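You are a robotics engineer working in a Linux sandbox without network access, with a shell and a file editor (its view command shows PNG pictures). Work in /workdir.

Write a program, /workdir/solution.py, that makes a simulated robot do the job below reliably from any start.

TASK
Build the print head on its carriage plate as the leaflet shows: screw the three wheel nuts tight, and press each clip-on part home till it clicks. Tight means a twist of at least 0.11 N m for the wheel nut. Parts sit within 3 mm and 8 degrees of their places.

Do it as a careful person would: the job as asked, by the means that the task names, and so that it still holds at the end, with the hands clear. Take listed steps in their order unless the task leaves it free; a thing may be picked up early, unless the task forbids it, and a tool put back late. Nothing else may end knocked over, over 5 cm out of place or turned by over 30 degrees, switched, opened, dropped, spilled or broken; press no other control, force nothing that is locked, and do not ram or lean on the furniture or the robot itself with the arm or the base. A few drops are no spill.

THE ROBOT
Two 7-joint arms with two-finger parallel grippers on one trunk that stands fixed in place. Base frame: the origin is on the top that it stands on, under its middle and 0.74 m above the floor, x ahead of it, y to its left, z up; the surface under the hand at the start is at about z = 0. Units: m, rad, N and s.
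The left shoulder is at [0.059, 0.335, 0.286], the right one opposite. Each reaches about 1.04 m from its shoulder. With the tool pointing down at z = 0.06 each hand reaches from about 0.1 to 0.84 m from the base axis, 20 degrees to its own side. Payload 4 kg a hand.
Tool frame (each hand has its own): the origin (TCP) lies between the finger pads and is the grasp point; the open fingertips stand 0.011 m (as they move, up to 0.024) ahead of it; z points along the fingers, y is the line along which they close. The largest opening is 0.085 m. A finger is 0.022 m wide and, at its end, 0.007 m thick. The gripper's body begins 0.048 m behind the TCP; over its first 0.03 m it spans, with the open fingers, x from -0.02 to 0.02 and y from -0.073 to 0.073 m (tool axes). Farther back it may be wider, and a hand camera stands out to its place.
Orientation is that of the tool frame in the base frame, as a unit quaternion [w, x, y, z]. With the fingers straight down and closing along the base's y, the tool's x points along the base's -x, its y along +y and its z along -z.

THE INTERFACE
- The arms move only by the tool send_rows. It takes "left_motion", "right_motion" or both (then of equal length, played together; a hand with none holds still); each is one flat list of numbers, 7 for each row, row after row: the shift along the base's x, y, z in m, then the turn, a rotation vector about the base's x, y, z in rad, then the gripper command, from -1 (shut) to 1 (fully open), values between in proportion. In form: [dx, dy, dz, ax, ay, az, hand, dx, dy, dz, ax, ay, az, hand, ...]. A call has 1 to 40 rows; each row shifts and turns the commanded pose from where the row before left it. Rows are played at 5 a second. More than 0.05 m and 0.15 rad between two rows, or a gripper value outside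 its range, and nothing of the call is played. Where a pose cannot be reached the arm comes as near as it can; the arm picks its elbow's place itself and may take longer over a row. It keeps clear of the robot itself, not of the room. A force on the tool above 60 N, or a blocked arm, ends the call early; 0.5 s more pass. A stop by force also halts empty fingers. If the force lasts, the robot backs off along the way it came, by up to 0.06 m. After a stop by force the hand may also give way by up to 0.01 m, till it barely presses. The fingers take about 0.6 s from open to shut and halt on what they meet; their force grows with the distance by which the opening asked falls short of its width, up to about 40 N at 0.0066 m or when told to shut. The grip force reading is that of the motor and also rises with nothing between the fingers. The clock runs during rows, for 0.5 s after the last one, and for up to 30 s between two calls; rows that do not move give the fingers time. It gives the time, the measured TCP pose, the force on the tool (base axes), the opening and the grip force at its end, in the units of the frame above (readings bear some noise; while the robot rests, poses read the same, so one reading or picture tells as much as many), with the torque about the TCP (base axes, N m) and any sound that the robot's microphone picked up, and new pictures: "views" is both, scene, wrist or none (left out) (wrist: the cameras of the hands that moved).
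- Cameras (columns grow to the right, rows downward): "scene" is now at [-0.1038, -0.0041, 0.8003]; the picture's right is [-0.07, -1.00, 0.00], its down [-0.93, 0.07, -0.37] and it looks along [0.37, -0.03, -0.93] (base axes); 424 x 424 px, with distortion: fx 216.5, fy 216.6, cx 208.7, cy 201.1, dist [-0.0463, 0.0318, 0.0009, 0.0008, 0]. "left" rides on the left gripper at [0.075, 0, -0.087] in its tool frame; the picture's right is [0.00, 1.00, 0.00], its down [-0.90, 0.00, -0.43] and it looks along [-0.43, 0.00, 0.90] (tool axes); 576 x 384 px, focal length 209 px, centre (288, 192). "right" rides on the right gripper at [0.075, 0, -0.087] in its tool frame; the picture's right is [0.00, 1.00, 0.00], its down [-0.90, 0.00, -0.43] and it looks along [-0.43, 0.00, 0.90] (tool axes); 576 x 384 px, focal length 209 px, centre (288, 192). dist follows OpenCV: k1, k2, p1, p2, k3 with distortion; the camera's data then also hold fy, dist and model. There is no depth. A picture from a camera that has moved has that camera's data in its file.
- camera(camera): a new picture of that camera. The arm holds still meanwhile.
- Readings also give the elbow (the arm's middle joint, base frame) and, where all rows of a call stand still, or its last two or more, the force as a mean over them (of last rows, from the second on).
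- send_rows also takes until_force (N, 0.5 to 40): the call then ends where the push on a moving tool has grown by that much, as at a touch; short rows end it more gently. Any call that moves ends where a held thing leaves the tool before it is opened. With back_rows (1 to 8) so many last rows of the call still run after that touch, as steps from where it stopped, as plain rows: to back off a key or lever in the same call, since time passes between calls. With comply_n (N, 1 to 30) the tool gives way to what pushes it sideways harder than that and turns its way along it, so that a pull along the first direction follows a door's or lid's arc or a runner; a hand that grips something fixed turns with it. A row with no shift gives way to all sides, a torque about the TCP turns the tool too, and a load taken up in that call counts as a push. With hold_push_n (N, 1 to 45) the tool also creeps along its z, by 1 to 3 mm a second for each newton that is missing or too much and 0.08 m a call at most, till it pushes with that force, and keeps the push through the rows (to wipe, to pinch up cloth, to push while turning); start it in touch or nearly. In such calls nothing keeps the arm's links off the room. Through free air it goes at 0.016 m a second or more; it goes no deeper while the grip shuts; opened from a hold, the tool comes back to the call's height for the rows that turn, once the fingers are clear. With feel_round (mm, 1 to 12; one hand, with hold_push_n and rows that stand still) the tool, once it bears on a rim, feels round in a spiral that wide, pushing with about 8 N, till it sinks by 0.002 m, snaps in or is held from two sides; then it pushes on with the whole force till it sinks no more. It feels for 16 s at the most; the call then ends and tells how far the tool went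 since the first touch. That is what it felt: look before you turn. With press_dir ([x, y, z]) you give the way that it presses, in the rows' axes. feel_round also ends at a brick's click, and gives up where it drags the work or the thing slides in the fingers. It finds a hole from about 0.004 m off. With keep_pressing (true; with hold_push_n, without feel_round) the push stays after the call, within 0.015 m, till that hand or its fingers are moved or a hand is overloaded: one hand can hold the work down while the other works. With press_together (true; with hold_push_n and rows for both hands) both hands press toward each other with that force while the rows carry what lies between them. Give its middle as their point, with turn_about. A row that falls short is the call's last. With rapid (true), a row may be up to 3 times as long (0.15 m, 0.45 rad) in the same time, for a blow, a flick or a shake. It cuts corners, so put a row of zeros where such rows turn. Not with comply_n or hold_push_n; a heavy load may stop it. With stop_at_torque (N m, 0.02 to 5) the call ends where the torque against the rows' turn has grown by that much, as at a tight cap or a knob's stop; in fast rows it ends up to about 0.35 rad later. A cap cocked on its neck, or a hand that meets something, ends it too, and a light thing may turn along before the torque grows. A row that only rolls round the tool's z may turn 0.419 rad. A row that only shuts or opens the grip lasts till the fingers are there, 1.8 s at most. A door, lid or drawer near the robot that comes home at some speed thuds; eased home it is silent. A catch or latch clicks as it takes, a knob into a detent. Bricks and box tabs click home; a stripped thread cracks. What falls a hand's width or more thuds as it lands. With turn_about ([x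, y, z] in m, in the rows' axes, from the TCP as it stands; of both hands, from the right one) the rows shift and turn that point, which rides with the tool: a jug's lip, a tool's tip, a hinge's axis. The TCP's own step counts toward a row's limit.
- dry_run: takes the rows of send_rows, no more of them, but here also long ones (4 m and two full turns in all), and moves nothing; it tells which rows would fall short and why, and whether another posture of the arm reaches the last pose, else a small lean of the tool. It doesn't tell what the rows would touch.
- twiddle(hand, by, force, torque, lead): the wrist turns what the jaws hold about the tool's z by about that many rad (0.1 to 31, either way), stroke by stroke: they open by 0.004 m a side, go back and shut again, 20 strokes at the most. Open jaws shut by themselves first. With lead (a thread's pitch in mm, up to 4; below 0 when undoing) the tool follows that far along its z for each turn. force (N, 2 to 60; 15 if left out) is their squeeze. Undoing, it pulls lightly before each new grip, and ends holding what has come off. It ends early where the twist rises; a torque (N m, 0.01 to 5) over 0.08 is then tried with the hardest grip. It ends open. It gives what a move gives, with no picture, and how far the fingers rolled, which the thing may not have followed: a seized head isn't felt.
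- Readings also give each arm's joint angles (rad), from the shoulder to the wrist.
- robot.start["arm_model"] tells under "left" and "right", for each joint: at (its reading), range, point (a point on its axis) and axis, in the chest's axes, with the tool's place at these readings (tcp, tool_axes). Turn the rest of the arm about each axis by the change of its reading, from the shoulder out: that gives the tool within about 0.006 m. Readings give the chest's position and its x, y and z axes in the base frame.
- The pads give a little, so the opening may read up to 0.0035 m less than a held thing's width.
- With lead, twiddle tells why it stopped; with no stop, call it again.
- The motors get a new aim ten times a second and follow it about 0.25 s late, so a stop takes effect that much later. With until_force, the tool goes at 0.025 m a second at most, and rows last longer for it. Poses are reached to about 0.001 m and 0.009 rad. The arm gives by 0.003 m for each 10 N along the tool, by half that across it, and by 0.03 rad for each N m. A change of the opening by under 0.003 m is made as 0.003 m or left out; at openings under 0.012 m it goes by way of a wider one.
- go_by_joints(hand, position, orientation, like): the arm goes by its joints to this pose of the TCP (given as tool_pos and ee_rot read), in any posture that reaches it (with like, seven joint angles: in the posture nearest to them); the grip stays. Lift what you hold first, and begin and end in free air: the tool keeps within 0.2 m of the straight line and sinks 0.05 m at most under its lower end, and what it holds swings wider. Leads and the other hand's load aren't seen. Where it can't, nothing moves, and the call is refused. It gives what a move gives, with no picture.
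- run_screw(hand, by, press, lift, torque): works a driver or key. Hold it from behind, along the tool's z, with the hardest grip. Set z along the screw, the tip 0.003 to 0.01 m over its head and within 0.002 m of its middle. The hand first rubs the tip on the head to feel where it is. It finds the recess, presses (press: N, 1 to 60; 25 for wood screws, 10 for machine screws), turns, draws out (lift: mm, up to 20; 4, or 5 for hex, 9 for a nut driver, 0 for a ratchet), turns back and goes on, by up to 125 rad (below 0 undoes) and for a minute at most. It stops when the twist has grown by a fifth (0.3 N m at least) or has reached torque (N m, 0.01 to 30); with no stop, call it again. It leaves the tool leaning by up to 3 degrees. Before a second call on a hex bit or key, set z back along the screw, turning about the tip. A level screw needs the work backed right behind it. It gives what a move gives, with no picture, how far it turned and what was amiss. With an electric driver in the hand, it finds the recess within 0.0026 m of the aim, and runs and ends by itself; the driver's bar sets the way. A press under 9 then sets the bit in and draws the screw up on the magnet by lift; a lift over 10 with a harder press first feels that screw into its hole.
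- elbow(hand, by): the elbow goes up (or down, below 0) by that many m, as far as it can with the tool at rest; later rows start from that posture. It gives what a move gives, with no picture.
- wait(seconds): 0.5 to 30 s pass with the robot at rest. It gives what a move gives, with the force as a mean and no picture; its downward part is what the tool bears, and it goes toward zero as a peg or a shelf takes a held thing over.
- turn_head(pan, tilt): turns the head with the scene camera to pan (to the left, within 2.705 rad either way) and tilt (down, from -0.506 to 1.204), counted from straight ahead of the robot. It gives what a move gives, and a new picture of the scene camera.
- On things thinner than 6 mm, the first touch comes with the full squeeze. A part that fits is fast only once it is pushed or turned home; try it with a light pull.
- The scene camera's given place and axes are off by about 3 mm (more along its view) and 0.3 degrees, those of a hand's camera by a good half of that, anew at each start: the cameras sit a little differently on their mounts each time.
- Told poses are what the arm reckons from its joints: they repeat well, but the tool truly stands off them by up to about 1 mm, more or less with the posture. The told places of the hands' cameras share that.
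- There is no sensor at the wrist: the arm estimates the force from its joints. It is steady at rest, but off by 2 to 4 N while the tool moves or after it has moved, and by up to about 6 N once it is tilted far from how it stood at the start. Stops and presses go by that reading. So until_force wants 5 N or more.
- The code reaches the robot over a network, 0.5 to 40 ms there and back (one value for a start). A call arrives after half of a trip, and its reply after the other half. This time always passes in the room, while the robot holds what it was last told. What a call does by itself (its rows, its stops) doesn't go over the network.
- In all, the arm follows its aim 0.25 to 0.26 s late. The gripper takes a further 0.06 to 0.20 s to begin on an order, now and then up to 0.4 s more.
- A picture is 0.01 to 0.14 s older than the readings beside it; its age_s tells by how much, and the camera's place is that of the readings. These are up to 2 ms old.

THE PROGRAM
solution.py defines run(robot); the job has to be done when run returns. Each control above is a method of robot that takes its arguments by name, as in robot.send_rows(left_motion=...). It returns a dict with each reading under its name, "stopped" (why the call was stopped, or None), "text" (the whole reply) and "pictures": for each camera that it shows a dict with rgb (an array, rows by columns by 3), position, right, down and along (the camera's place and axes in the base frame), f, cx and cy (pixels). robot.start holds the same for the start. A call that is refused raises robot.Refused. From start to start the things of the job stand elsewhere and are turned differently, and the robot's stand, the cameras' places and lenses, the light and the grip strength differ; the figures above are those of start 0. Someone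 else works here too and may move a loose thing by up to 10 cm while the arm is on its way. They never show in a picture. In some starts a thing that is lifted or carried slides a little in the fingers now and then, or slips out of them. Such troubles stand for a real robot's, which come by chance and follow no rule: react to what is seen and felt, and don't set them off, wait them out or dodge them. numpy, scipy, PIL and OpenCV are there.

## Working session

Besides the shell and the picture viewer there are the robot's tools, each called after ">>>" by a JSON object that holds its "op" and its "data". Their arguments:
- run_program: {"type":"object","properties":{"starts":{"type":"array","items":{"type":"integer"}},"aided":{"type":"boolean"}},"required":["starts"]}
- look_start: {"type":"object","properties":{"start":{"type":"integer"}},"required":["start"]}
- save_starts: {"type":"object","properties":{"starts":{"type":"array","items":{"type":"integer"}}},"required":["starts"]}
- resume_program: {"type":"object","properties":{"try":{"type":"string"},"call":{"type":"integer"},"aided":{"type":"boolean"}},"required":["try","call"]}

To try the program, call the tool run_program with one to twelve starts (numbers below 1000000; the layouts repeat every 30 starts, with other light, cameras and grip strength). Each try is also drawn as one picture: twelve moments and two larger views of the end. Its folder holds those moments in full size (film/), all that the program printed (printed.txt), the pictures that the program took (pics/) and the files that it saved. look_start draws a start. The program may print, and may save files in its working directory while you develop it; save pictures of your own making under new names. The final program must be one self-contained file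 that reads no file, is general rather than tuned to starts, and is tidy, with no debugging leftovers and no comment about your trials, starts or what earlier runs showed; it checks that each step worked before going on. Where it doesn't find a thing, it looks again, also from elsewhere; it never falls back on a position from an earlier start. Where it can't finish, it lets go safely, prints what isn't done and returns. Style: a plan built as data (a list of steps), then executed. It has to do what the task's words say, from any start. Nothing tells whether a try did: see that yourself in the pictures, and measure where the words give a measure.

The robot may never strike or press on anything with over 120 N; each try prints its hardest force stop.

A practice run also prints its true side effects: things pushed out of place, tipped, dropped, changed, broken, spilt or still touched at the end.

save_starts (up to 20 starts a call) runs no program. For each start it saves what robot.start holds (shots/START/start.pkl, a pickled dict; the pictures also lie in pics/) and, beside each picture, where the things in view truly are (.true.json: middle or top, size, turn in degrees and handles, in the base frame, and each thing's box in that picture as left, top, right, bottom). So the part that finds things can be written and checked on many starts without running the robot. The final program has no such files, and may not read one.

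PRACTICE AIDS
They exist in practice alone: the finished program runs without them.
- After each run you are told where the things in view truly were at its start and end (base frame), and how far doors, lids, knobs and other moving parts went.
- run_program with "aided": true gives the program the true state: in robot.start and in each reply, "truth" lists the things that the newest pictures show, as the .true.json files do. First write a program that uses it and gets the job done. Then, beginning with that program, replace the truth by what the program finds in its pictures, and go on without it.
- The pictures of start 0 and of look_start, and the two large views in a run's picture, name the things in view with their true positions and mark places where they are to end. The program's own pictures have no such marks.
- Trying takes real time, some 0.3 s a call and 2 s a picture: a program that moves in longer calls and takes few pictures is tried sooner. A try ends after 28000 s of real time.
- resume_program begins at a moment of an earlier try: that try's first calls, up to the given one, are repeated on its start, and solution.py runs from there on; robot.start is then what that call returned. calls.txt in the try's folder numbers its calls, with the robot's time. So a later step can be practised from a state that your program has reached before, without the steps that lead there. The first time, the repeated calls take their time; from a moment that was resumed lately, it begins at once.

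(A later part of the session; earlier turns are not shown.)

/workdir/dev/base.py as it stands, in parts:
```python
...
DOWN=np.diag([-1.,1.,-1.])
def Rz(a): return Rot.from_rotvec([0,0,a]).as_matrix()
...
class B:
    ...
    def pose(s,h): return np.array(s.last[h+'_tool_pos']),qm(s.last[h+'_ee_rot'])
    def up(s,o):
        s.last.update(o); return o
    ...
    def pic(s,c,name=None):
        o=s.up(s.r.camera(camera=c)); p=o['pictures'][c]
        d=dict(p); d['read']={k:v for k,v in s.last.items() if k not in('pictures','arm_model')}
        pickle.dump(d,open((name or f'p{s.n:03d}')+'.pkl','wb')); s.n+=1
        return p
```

View /workdir/v.png

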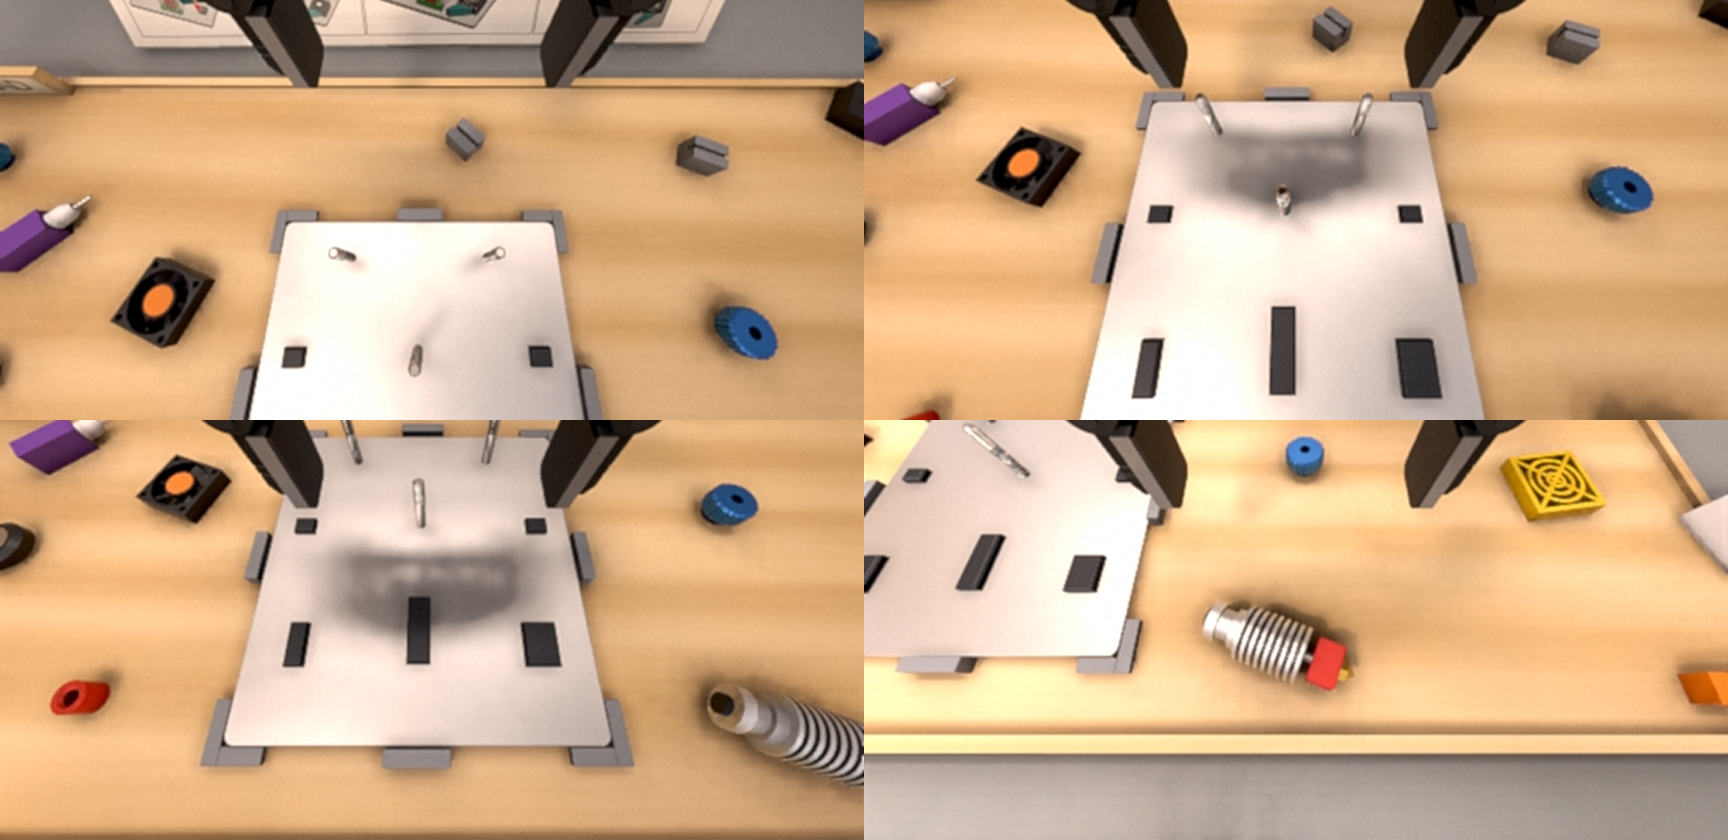

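View /workdir/v2.png

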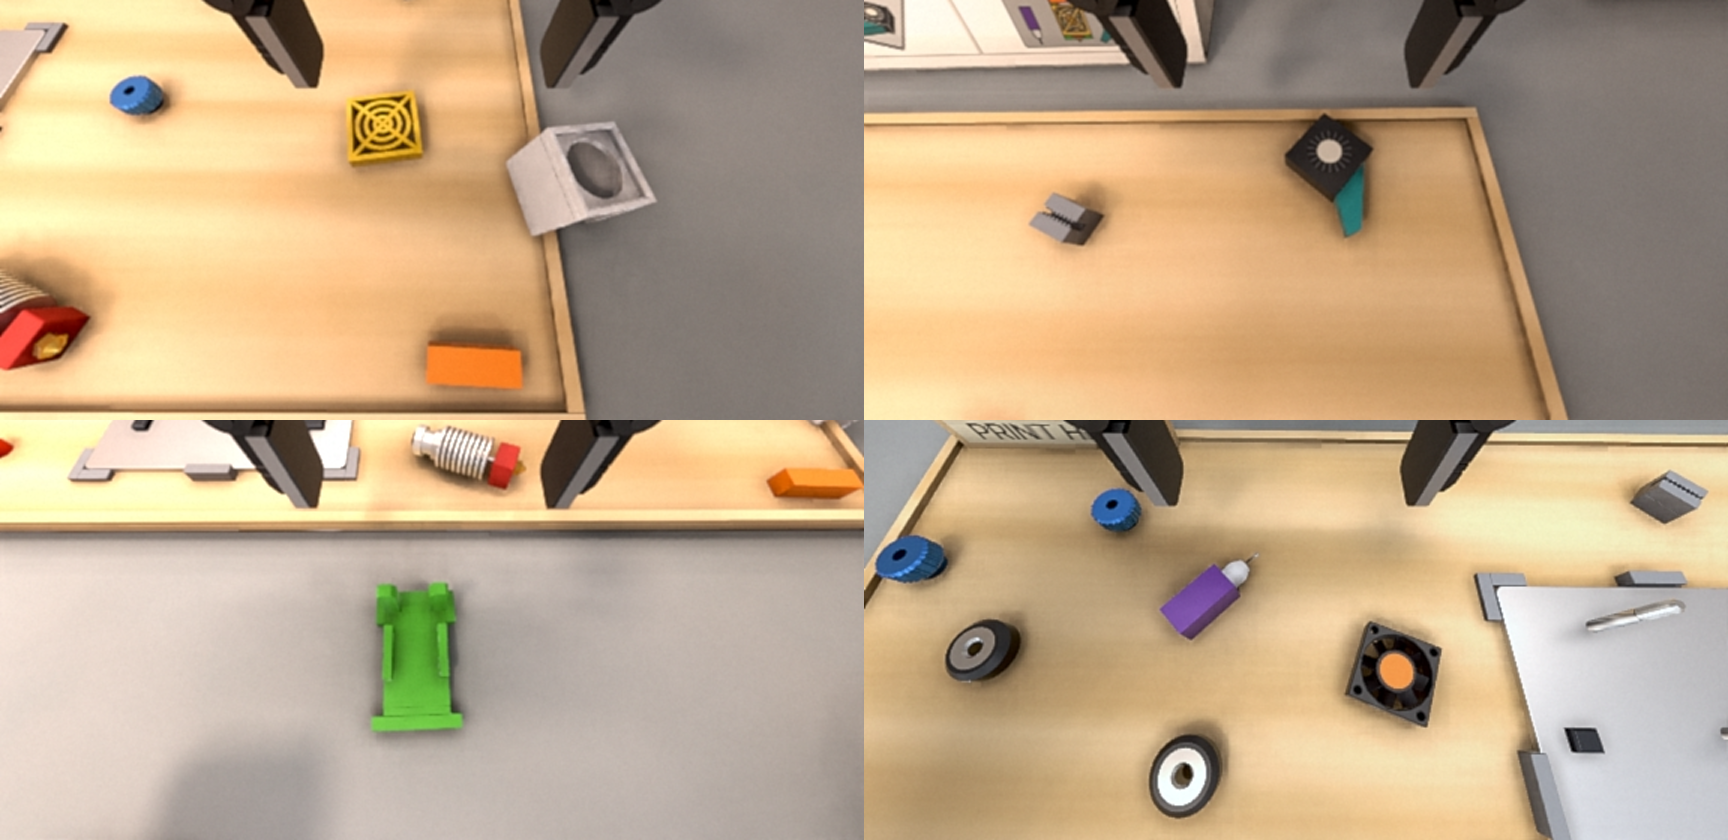

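```bash
cd /workdir; python3 -c "
import cv2,numpy as np
ims=[cv2.imread(f'shots/{s}/pics/000_scene.png')[50:290,40:380] for s in range(30)]
for s,i in enumerate(ims): cv2.putText(i,str(s),(5,20),0,0.7,(0,0,255),2)
cv2.imwrite('v.png',np.vstack([np.hstack(ims[i:i+5]) for i in range(0,30,5)]))
import pickle
for s in range(0,30,3):
    d=pickle.load(open(f'shots/{s}/start.pkl','rb')); p=d['pictures']
    print(s,d['left_tool_pos'],d['right_tool_pos'],p['scene']['position'],p['scene']['f'],p['left']['f'],p['right']['f'],d['chest position'],d['head pan, tilt'])
print(cv2.__version__,np.__version__)
"; which gcc g++ cc
```

```text
0 [0.4233, 0.1792, 0.3615] [0.421, -0.1849, 0.3798] [-0.1038 -0.0041  0.8003] 216.5 209.2 209.2 [0.0002, 0.0001, 0.2858] [-0.07, 1.194]
3 [0.4211, 0.1847, 0.3362] [0.4339, -0.1519, 0.3566] [-0.1011  0.0028  0.8023] 176.7 209.2 209.2 [-0.0, -0.0001, 0.2859] [0.047, 1.159]
6 [0.3964, 0.2322, 0.2867] [0.3727, -0.0515, 0.315] [-0.0876  0.008   0.8163] 177.7 209.2 209.2 [-0.0, -0.0, 0.2858] [0.11, 0.948]
9 [0.4452, 0.1143, 0.3328] [0.4697, -0.2735, 0.3538] [-0.1041 -0.003   0.8   ] 172.2 209.2 209.2 [-0.0001, 0.0001, 0.2858] [-0.052, 1.201]
12 [0.4305, 0.1627, 0.358] [0.4197, -0.1881, 0.3547] [-0.1058 -0.0137  0.8   ] 172.7 209.2 209.2 [0.0, 0.0, 0.2857] [-0.248, 1.201]
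15 [0.3745, -0.0335, 0.2748] [0.4814, -0.4918, 0.2501] [-0.1021 -0.0175  0.8036] 216.0 209.2 209.2 [0.0, 0.0001, 0.2859] [-0.291, 1.138]
18 [0.4155, 0.1967, 0.2667] [0.4275, -0.1695, 0.2837] [-0.0974  0.0051  0.8057] 172.1 209.2 209.2 [0.0001, 0.0001, 0.2857] [0.082, 1.105]
21 [0.4175, 0.1928, 0.3489] [0.4818, -0.2506, 0.3065] [-0.0958 -0.0203  0.81  ] 180.0 209.2 209.2 [0.0001, -0.0001, 0.2857] [-0.307, 1.037]
24 [0.4003, 0.2255, 0.3329] [0.4451, -0.1176, 0.3027] [-1.035e-01  4.000e-04  8.005e-01] 220.2 209.2 209.2 [0.0, 0.0001, 0.2858] [0.007, 1.19]
27 [0.4873, 0.4309, 0.2628] [0.3651, -0.0895, 0.3418] [-0.1053  0.0133  0.8003] 172.0 209.2 209.2 [-0.0, 0.0001, 0.2859] [0.239, 1.196]
4.12.0 2.3.5which: no gcc in (/usr/local/sbin:/usr/local/bin:/usr/sbin:/usr/bin:/sbin:/bin)
which: no g++ in (/usr/local/sbin:/usr/local/bin:/usr/sbin:/usr/bin:/sbin:/bin)
which: no cc in (/usr/local/sbin:/usr/local/bin:/usr/sbin:/usr/bin:/sbin:/bin)
```

View /workdir/v.png

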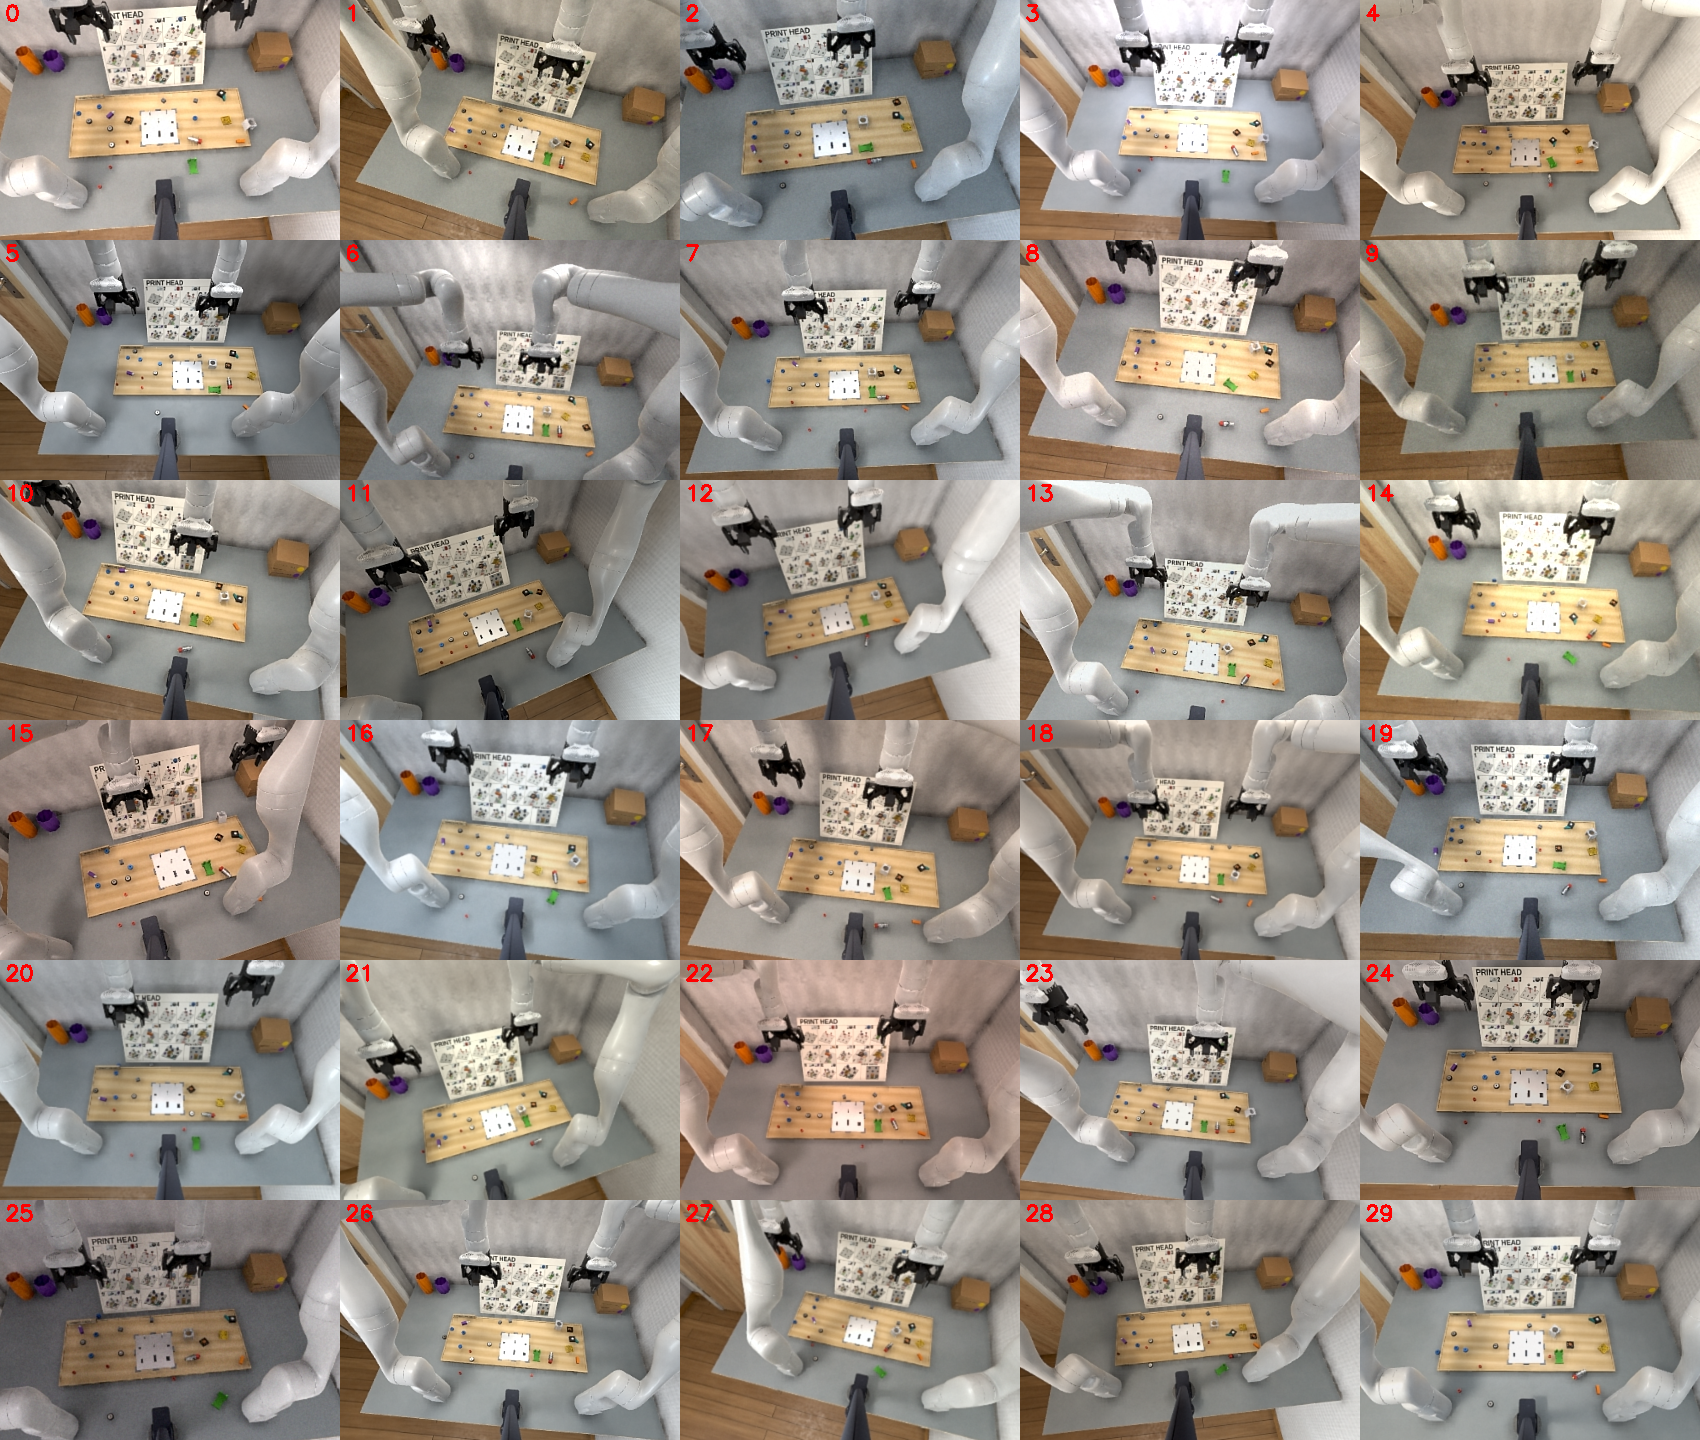

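```bash
cd /workdir; cat >> dev/base.py <<'E'
    def az(s,h,p): return np.arctan2(p[1]-(0.335 if h=='left' else -0.335),p[0]-0.059)
    def yaw(s,h):
        R=s.pose(h)[1]; return np.arctan2(-R[0,1],R[1,1])
    def down(s,h,p,yaw,g=None,**kw):
        p0,R0=s.pose(h); sg=1 if h=='right' else -1
        d=(yaw-s.yaw(h)+np.pi)%(2*np.pi)-np.pi
        j=s.last[h+'_joint angles'][6]; da=s.az(h,p)-s.az(h,p0)
        d=min((d,d+2*np.pi,d-2*np.pi),key=lambda d:max(abs(j+sg*(d-da)),3.1)+0.01*abs(d))
        if g is not None: s.g[h]=g
        w=Rot.from_matrix(Rz(yaw)@DOWN@(Rz(d)@R0).T).as_rotvec()
        dp=np.array(p)-p0
        n=max(1,int(np.ceil(np.linalg.norm(dp)/0.04)),int(np.ceil((abs(d)+np.linalg.norm(w))/0.14)))
        rows=[];Rp=R0
        for i in range(1,n+1):
            Rn=Rot.from_rotvec(w*i/n).as_matrix()@Rz(d*i/n)@R0
            rows.append(list(dp/n)+list(Rot.from_matrix(Rn@Rp.T).as_rotvec())+[s.g[h]]); Rp=Rn
        rows.append([0]*6+[s.g[h]])
        while rows:
            o=s.up(s.r.send_rows(**{h+'_motion':[float(x) for r in rows[:40] for x in r]},**kw)); rows=rows[40:]
            if o['stopped']: print('stopped',o['stopped']); break
        p1,R1=s.pose(h)
        e=np.linalg.norm(p1-p); er=np.linalg.norm(Rot.from_matrix(R1@(Rz(yaw)@DOWN).T).as_rotvec())
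        if e>0.003 or er>0.02: print('MISS',h,np.round(p,3),round(yaw,2),round(e,4),round(er,3),s.last[h+'_joint angles'],o['text'][-300:])
        return o
    def grip(s,h,w):
        s.g[h]=float(np.clip(w/0.0425-1,-1,1))
        return s.up(s.r.send_rows(**{h+'_motion':[0]*6+[s.g[h]]}))
def quat(R):
    q=Rot.from_matrix(R).as_quat(); return [float(q[3]),float(q[0]),float(q[1]),float(q[2])]
E
cat > dev/e2.py <<'E'
def run(robot):
    b=B(robot)
    T={}
    for t in robot.start['truth']: print(t) if isinstance(t,str) else None
    tr=robot.start['truth']
    print(type(tr), str(tr)[:300])
    b.down('left',[0.35,0.42,0.25],0.8)
    h='right'
    def look(h,c,yaw,off,z,name):
        u=np.array([np.cos(yaw),np.sin(yaw),0])
        o=b.down(h,np.array([c[0],c[1],z])+u*off,yaw); b.pic(h,name)
        print(name,o[h+'_joint angles'],o[h+'_elbow'],o['time_s'])
    b.down(h,[0.35,-0.1,0.2],0)
    for k,yaw in enumerate([0.5,0,-0.8,-1.57,-2.4,-3.14,-3.9,-4.7]):
        look(h,(0.33,0),yaw,0.03,0.085,f'plateR{k}')
    for k,(c,yaw) in enumerate([((0.39,0),-3.14),((0.28,0),-3.14),((0.28,0),-1.57),((0.39,0),-1.57),((0.39,0),0),((0.28,0),0)]):
        look(h,c,yaw,0.02,0.075,f'plateR{k+8}')
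    parts={'hotend':(0.278,-0.202),'saddle':(0.269,-0.13),'clamp':(0.233,-0.321),'shroud':(0.35,-0.137),'fan':(0.358,-0.205),'guard':(0.31,-0.286),'blower':(0.376,-0.272),'belt':(0.421,0.025)}
    for k,yaw in enumerate([-0.5,-1.57,-3.14,-4.7]):
        for n,c in parts.items():
            if n in('fan',): continue
            look(h,c,yaw,0.025,0.07,f'{n}{k}')
    b.down(h,[0.35,-0.4,0.25],-2)
    h='left'
    for k,yaw in enumerate([-0.3,0.8,1.57,3.14,4.7]):
        look(h,(0.33,0),yaw,0.03,0.085,f'plateL{k}')
    parts={'probe':(0.374,0.296),'spacer':(0.243,0.21),'wheel':(0.318,0.19)}
    for k,yaw in enumerate([4.7,3.14,1.57,0.5]):
        for n,c in parts.items():
            look(h,c,yaw,0.025,0.05,f'{n}{k}')
    o=robot.dry_run(left_motion=[0,0,0.1,0,0,-3,1]); print(o.keys(),o['text'])
E
cat dev/base.py dev/e2.py > solution.py
```

```text
(no output)
```

>>> {"op": "run_program", "data": {"starts": [22], "aided": true}}

```text
start 22: the program ran to its end; ended at 139 s after 123 calls; force stops 0; side effects: none; picture: runs/006_start22/film.png
truly, at the start (base frame, m): carriage wheel middle [0.318, 0.135, 0.014], turned -90.0 degrees; wheel spacer middle [0.243, 0.21, 0.014], turned 149.0 degrees; carriage wheel middle [0.318, 0.19, 0.014], turned -90.0 degrees; carriage wheel middle [0.355, 0.24, 0.014], turned -92.0 degrees; hot end middle [0.278, -0.202, 0.02], turned 108.0 degrees; wheel nut middle [0.424, 0.327, 0.016], turned 114.0 degrees; wheel nut middle [0.292, 0.274, 0.016], turned 35.0 degrees; wheel nut middle [0.435, 0.255, 0.016], turned -153.0 degrees; hot end saddle middle [0.269, -0.13, 0.025], turned -90.0 degrees; hot end clamp middle [0.233, -0.321, 0.015], turned -112.0 degrees; fan shroud middle [0.35, -0.137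, 0.028], turned 43.0 degrees; hot end fan middle [0.358, -0.205, 0.014], turned 117.0 degrees; fan guard middle [0.31, -0.286, 0.014], turned 176.0 degrees; bed probe middle [0.374, 0.296, 0.017], turned -54.0 degrees; part blower middle [0.376, -0.272, 0.016], turned -164.0 degrees; belt grip middle [0.421, 0.025, 0.017], turned 13.0 degrees
truly, at the end (base frame, m): carriage wheel middle [0.318, 0.135, 0.014], turned -90.0 degrees; wheel spacer middle [0.243, 0.21, 0.014], turned 149.0 degrees; carriage wheel middle [0.318, 0.19, 0.014], turned -90.0 degrees; wheel spacer middle [0.26, 0.318, 0.014], turned -24.0 degrees; carriage wheel middle [0.355, 0.24, 0.014], turned -92.0 degrees; hot end middle [0.278, -0.202, 0.02], turned 108.0 degrees; wheel nut middle [0.424, 0.327, 0.016], turned 114.0 degrees; wheel nut middle [0.292, 0.274, 0.016], turned 35.0 degrees; wheel nut middle [0.435, 0.255, 0.016], turned -153.0 degrees; hot end saddle middle [0.269, -0.13, 0.025], turned -90.0 degrees; hot end clamp middle [0.233, -0.321, 0.015], turned -112.0 degrees; fan shroud middle [0.35, -0.137, 0.028], turned 43.0 degrees; hot end fan middle [0.358, -0.205, 0.014], turned 117.0 degrees; fan guard middle [0.31, -0.286, 0.014], turned 176.0 degrees; bed probe middle [0.374, 0.296, 0.017], turned -54.0 degrees; part blower middle [0.376, -0.272, 0.016], turned -164.0 degrees
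[0.3241, 0.227, 0.5969] 101.6
plateL1 [0.525, 0.614, -0.424, 1.89, 0.384, 0.71, 1.166] [0.2712, 0.215, 0.6308] 103.9
plateL2 [0.67, 0.559, -0.227, 1.955, 0.195, 0.649, 0.555] [0.237, 0.1971, 0.6428] 105.9
plateL3 [1.107, 0.545, 0.23, 1.96, -0.195, 0.654, -0.752] [0.163, 0.136, 0.6451] 109.0
plateL4 [1.358, 0.682, 0.663, 1.827, -0.56, 0.824, -1.967] [0.1231, 0.0689, 0.6101] 112.2
probe0 [0.569, 0.546, 0.517, 2.276, -0.614, 0.456, -1.11] [0.2499, 0.216, 0.6441] 114.5
spacer0 [0.815, 0.428, 0.195, 2.532, -0.419, 0.204, -1.784] [0.1839, 0.206, 0.6682] 117.8
wheel0 [0.764, 0.501, 0.267, 2.311, -0.367, 0.367, -1.745] [0.2109, 0.193, 0.6541] 118.9
probe1 [-0.054, 0.494, -0.209, 2.344, 0.291, 0.325, -0.401] [0.2581, 0.3459, 0.6571] 122.1
MISS left [0.218 0.21  0.05 ] 3.14 0.0499 0.004 [-0.415, 1.098, -1.499, 2.531, 1.337, 1.152, -2.047] t_elbow: [0.172, -0.607, 0.583]
left joints allow a turn about the tool's z of: [5.236, -1.396]
the right upper arm leant on something, up to 22 N
chest position: [-0.0, -0.0, 0.2859]
chest axes: [[1.0, 0.0, 0.0], [0.0, 1.0, -0.0001], [0.0, 0.0001, 1.0]]
head pan, tilt: [0.01, 1.068]
stops so far: 1
spacer1 [-0.415, 1.098, -1.499, 2.531, 1.337, 1.152, -2.047] [0.395, 0.4911, 0.483] 127.0
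wheel1 [-0.311, 1.124, -1.461, 2.377, 1.316, 1.183, -1.99] [0.415, 0.4559, 0.474] 128.2
probe2 [-0.799, 1.367, -1.635, 2.243, 1.363, 1.491, 0.134] [0.3381, 0.633, 0.3769] 131.3
MISS left [0.243 0.235 0.05 ] 1.57 0.0267 0.007 [-0.478, 1.1, -1.501, 2.531, 1.333, 1.155, -0.412] t_elbow: [0.172, -0.607, 0.583]
left joints allow a turn about the tool's z of: [3.665, -3.142]
the right upper arm leant on something, up to 22 N
chest position: [-0.0, -0.0, 0.2859]
chest axes: [[1.0, 0.0, 0.0], [0.0, 1.0, -0.0001], [0.0, 0.0001, 1.0]]
head pan, tilt: [0.01, 1.068]
stops so far: 1
spacer2 [-0.478, 1.1, -1.501, 2.531, 1.333, 1.155, -0.412] [0.385, 0.5111, 0.4821] 133.0
wheel2 [-0.426, 1.138, -1.459, 2.344, 1.316, 1.199, -0.279] [0.401, 0.497, 0.468] 134.2
probe3 [-0.761, 1.318, -1.573, 2.169, 1.351, 1.424, 1.251] [0.346, 0.618, 0.397] 136.5
spacer3 [-0.361, 1.147, -1.532, 2.51, 1.344, 1.218, 0.536] [0.4121, 0.475, 0.4648] 138.1
wheel3 [-0.408, 1.21, -1.497, 2.258, 1.321, 1.29, 0.845] [0.4152, 0.496, 0.441] 139.2
dict_keys(['stopped', 'text', 'left hand would fall short', 'truth', 'pictures']) left hand would fall short: row 1 (row 1: joint 6, 7 at its end (1 is at the shoulder); short by 0.018 m and 0.559 rad; another posture of the arm reaches the last pose)
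```

```bash
cd /workdir; cut -c1-330 runs/006_start22/printed.txt | head -90
```

```text
<class 'list'> [{'name': 'carriage wheel', 'centre': [0.318, 0.135, 0.014], 'size': [0.025, 0.023, 0.01], 'yaw': -90.0, 'tilt': 0, 'foot_top_z': [0.009, 0.019]}, {'name': 'wheel spacer', 'centre': [0.243, 0.21, 0.014], 'size': [0.012, 0.012, 0.01], 'yaw': 149.0, 'tilt': 0, 'foot_top_z': [0.009, 0.019]}, {'name': '
plateR0 [0.403, 0.757, -0.719, 1.765, 0.632, 0.871, 2.231] [0.3261, -0.224, 0.594] 5.5
plateR1 [0.445, 0.696, -0.593, 1.805, 0.529, 0.805, 1.833] [0.3043, -0.2208, 0.6109] 7.1
plateR2 [0.539, 0.613, -0.393, 1.887, 0.344, 0.707, 1.208] [0.2691, -0.2121, 0.632] 9.0
plateR3 [0.714, 0.548, -0.164, 1.962, 0.141, 0.639, 0.606] [0.2289, -0.191, 0.645] 11.0
plateR4 [0.934, 0.525, 0.059, 1.991, -0.058, 0.623, -0.093] [0.1902, -0.163, 0.65] 12.9
plateR5 [1.124, 0.552, 0.262, 1.953, -0.229, 0.667, -0.714] [0.161, -0.1319, 0.6431] 14.9
plateR6 [1.295, 0.613, 0.499, 1.888, -0.419, 0.742, -1.321] [0.1329, -0.096, 0.6281] 16.9
plateR7 [1.379, 0.696, 0.7, 1.824, -0.592, 0.845, -1.943] [0.1189, -0.0632, 0.606] 18.8
plateR8 [1.005, 0.639, 0.276, 1.819, -0.243, 0.712, -0.599] [0.2001, -0.12, 0.6221] 22.0
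plateR9 [1.22, 0.536, 0.271, 2.046, -0.251, 0.581, -0.778] [0.1389, -0.1291, 0.6469] 23.3
plateR10 [0.817, 0.543, -0.188, 2.04, 0.185, 0.578, 0.443] [0.2122, -0.1761, 0.6471] 26.5
plateR11 [0.635, 0.649, -0.178, 1.794, 0.169, 0.714, 0.661] [0.268, -0.1839, 0.6219] 27.8
plateR12 [0.372, 0.784, -0.618, 1.684, 0.565, 0.864, 1.915] [0.3369, -0.229, 0.5869] 31.0
plateR13 [0.532, 0.654, -0.59, 1.946, 0.553, 0.702, 1.679] [0.281, -0.207, 0.622] 32.3
hotend0 [0.08, 0.442, -0.473, 2.393, 0.525, 0.4, 1.637] [0.2371, -0.3221, 0.6669] 34.3
saddle0 [0.321, 0.483, -0.471, 2.292, 0.496, 0.464, 1.447] [0.2449, -0.2751, 0.6601] 35.5
MISS right [ 0.255 -0.333  0.07 ] -0.5 0.0646 0.008 [-0.405, 0.504, -0.897, 2.529, 0.958, 0.475, 1.314] r as the arm can: row 4 (row 4: joint 4 at its end (1 is at the shoulder); short by 0.026 m and 0.0 rad)
right joints allow a turn about the tool's z of: [4.712, -2.269]
chest position: [-0.0, -0.0, 0.2859]
chest axes: [[1.0, 0.0, 0.0], [0.0, 1.0, 0.0], [0.0, 0.0, 1.0]]
head pan, tilt: [0.01, 1.068]
clamp0 [-0.405, 0.504, -0.897, 2.529, 0.958, 0.475, 1.314] [0.2398, -0.4151, 0.657] 37.6
shroud0 [-0.084, 0.709, -0.881, 2.094, 0.84, 0.74, 1.286] [0.329, -0.3601, 0.6079] 39.1
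guard0 [-0.574, 0.597, -0.929, 2.363, 0.925, 0.597, 1.545] [0.2509, -0.463, 0.637] 40.7
blower0 [-0.499, 0.7, -0.918, 2.152, 0.881, 0.733, 1.623] [0.2911, -0.465, 0.6107] 41.9
belt0 [0.258, 0.934, -0.853, 1.562, 0.789, 1.019, 1.302] [0.3859, -0.2521, 0.5401] 44.2
hotend1 [-0.009, 0.424, -0.567, 2.473, 0.656, 0.37, 0.426] [0.23, -0.3379, 0.671] 46.6
saddle1 [0.257, 0.473, -0.567, 2.367, 0.606, 0.447, 0.244] [0.244, -0.2879, 0.6619] 47.9
MISS right [ 0.233 -0.346  0.07 ] -1.57 0.1145 0.005 [-0.169, 0.471, -0.815, 2.529, 0.904, 0.435, 0.133] r as the arm can: row 3 (row 3: joint 4 at its end (1 is at the shoulder); short by 0.037 m and 0.0 rad)
right joints allow a turn about the tool's z of: [3.491, -3.491]
chest position: [-0.0, -0.0, 0.2859]
chest axes: [[1.0, 0.0, 0.0], [0.0, 1.0, 0.0], [0.0, 0.0, 1.0]]
head pan, tilt: [0.01, 1.068]
clamp1 [-0.169, 0.471, -0.815, 2.529, 0.904, 0.435, 0.133] [0.243, -0.369, 0.6629] 49.8
shroud1 [-0.068, 0.646, -0.827, 2.171, 0.801, 0.665, 0.236] [0.309, -0.354, 0.625] 51.1
guard1 [-0.576, 0.531, -0.853, 2.435, 0.897, 0.51, 0.536] [0.2309, -0.45, 0.6511] 52.8
blower1 [-0.527, 0.641, -0.874, 2.229, 0.855, 0.651, 0.6] [0.27, -0.4609, 0.6261] 54.0
belt1 [0.265, 0.878, -0.813, 1.655, 0.754, 0.955, 0.215] [0.3711, -0.2528, 0.558] 56.5
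hotend2 [0.3, 0.375, -0.344, 2.506, 0.429, 0.298, -1.04] [0.207, -0.2901, 0.678] 59.6
saddle2 [0.539, 0.429, -0.37, 2.372, 0.403, 0.403, -1.251] [0.212, -0.2459, 0.669] 60.8
MISS right [ 0.208 -0.321  0.07 ] -3.14 0.125 0.01 [-0.03, 0.504, -0.901, 2.527, 0.96, 0.48, -1.7] r as the arm can: row 2 (row 2: joint 4 at its end (1 is at the shoulder); short by 0.009 m and 0.0 rad)
right joints allow a turn about the tool's z of: [1.745, -5.585]
chest position: [-0.0, -0.0, 0.2859]
chest axes: [[1.0, 0.0, 0.0], [0.0, 1.0, 0.0], [0.0, 0.0, 1.0]]
head pan, tilt: [0.01, 1.068]
clamp2 [-0.03, 0.504, -0.901, 2.527, 0.96, 0.48, -1.7] [0.2591, -0.3439, 0.6571] 63.3
shroud2 [-0.012, 0.672, -0.906, 2.194, 0.874, 0.696, -1.513] [0.3181, -0.3411, 0.6182] 64.7
guard2 [-0.51, 0.531, -0.93, 2.503, 0.991, 0.508, -1.276] [0.238, -0.4381, 0.6522] 66.4
blower2 [-0.492, 0.653, -0.953, 2.288, 0.929, 0.663, -1.161] [0.2781, -0.456, 0.6229] 67.5
belt2 [0.305, 0.906, -0.881, 1.653, 0.81, 0.99, -1.464] [0.375, -0.239, 0.5489] 69.9
hotend3 [0.244, 0.435, -0.468, 2.391, 0.511, 0.403, -2.712] [0.231, -0.2939, 0.6689] 73.0
saddle3 [0.574, 0.468, -0.323, 2.274, 0.344, 0.445, -2.737] [0.2211, -0.2329, 0.6621] 74.2
MISS right [ 0.233 -0.296  0.07 ] -4.7 0.0747 0.009 [-0.105, 0.469, -0.817, 2.527, 0.897, 0.443, -3.061] s the arm can: row 4 (row 4: joint 4, 7 at its end (1 is at the shoulder); short by 0.036 m and 0.0 rad)
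right joints allow a turn about the tool's z of: [0.349, -6.283]
chest position: [-0.0, -0.0, 0.2859]
chest axes: [[1.0, 0.0, 0.0], [0.0, 1.0, 0.0], [0.0, 0.0, 1.0]]
head pan, tilt: [0.01, 1.068]
clamp3 [-0.105, 0.469, -0.817, 2.527, 0.897, 0.443, -3.061] [0.2451, -0.357, 0.6631] 77.4
shroud3 [-0.148, 1.386, -1.691, 2.075, 1.351, 1.583, 2.786] [0.4659, -0.4029, 0.37] 87.9
guard3 [-0.567, 1.398, -1.808, 2.402, 1.281, 1.597, 2.862] [0.402, -0.5629, 0.3641] 89.4
blower3 [-0.548, 1.438, -1.768, 2.194, 1.346, 1.651, 3.056] [0.409, -0.5579, 0.3469] 90.6
belt3 [0.206, 1.419, -1.621, 1.511, 1.426, 1.635, 3.005] [0.469, -0.257, 0.3561] 92.9
stopped stopped in row 25 (right hand): the arm was blocked; the commanded pose is now the measured one
MISS right [ 0.35 -0.4   0.25] -2 0.0484 0.343 [-1.141, 0.801, -1.824, 2.019, 0.78, 1.429, 0.562] ht upper arm leant on something, up to 28 N
chest position: [-0.0, -0.0, 0.2859]
chest axes: [[1.0, 0.0, -0.0001], [0.0, 1.0, -0.0001], [0.0001, 0.0001, 1.0]]
head pan, tilt: [0.01, 1.068]
stops so far: 1
stopped in row 25 (right hand): the arm was blocked; the commanded pose is now the measured one
plateL0 [0.396, 0.747, -0.709, 1.775, 0.621, 0.862, 2.044] [0.3241, 0.227, 0.5969] 101.6
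plateL1 [0.525, 0.614, -0.424, 1.89, 0.384, 0.71, 1.166] [0.2712, 0.215, 0.6308] 103.9
plateL2 [0.67, 0.559, -0.227, 1.955, 0.195, 0.649, 0.555] [0.237, 0.1971, 0.6428] 105.9
plateL3 [1.107, 0.545, 0.23, 1.96, -0.195, 0.654, -0.752] [0.163, 0.136, 0.6451] 109.0
plateL4 [1.358, 0.682, 0.663, 1.827, -0.56, 0.824, -1.967] [0.1231, 0.0689, 0.6101] 112.2
probe0 [0.569, 0.546, 0.517, 2.276, -0.614, 0.456, -1.11] [0.2499, 0.216, 0.6441] 114.5
spacer0 [0.815, 0.428, 0.195, 2.532, -0.419, 0.204, -1.784] [0.1839, 0.206, 0.6682] 117.8
wheel0 [0.764, 0.501, 0.267, 2.311, -0.367, 0.367, -1.745] [0.2109, 0.193, 0.6541] 118.9
probe1 [-0.054, 0.494, -0.209, 2.344, 0.291, 0.325, -0.401] [0.2581, 0.3459, 0.6571] 122.1
MISS left [0.218 0.21  0.05 ] 3.14 0.0499 0.004 [-0.415, 1.098, -1.499, 2.531, 1.337, 1.152, -2.047] t_elbow: [0.172, -0.607, 0.583]
left joints allow a turn about the tool's z of: [5.236, -1.396]
the right upper arm leant on something, up to 22 N
chest position: [-0.0, -0.0, 0.2859]
chest axes: [[1.0, 0.0, 0.0], [0.0, 1.0, -0.0001], [0.0, 0.0001, 1.0]]
head pan, tilt: [0.01, 1.068]
stops so far: 1
spacer1 [-0.415, 1.098, -1.499, 2.531, 1.337, 1.152, -2.047] [0.395, 0.4911, 0.483] 127.0
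wheel1 [-0.311, 1.124, -1.461, 2.377, 1.316, 1.183, -1.99] [0.415, 0.4559, 0.474] 128.2
probe2 [-0.799, 1.367, -1.635, 2.243, 1.363, 1.491, 0.134] [0.3381, 0.633, 0.3769] 131.3
MISS left [0.243 0.235 0.05 ] 1.57 0.0267 0.007 [-0.478, 1.1, -1.501, 2.531, 1.333, 1.155, -0.412] t_elbow: [0.172, -0.607, 0.583]
```

```bash
cd /workdir; cat > dev/crop.py <<'E'
import sys,pickle,cv2,numpy as np
def proj(c,X):
    X=np.asarray(X,float)-c['position']; z=X@c['along']
    return np.stack([X@c['right']/z*c['f']+c['cx'],X@c['down']/z*c['f']+c['cy']],-1)
def crop(c,X,r=0.04,n=420):
    # virtual camera aimed at X
    X=np.asarray(X,float); a=X-c['position']; d=np.linalg.norm(a); a/=d
    rt=-(c['right']-a*(a@c['right'])); rt/=np.linalg.norm(rt); dn=np.cross(a,rt)
    g=(np.arange(n)-(n-1)/2)/n*2*r
    P=X+g[None,:,None]*rt+g[:,None,None]*dn
    uv=proj(c,P).astype('f4')
    return cv2.remap(c['rgb'],uv[...,0],uv[...,1],cv2.INTER_CUBIC)[:,:,::-1].copy()
def sheet(ims,cols,out):
    while len(ims)%cols: ims.append(np.zeros_like(ims[0]))
    cv2.imwrite(out,np.vstack([np.hstack(ims[i:i+cols]) for i in range(0,len(ims),cols)]))
def L(f): return pickle.load(open(f,'rb'))
E
python3 -c "
import sys;sys.path.insert(0,'dev')
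from crop import *
R='runs/006_start22/'
parts={'hotend':(0.278,-0.202,0.02),'saddle':(0.269,-0.13,0.02),'shroud':(0.35,-0.137,0.028)}
sheet([crop(L(R+f'{n}{k}.pkl'),c) for n,c in parts.items() for k in range(4)],4,'v.png')
"
```

```text
(no output)
```

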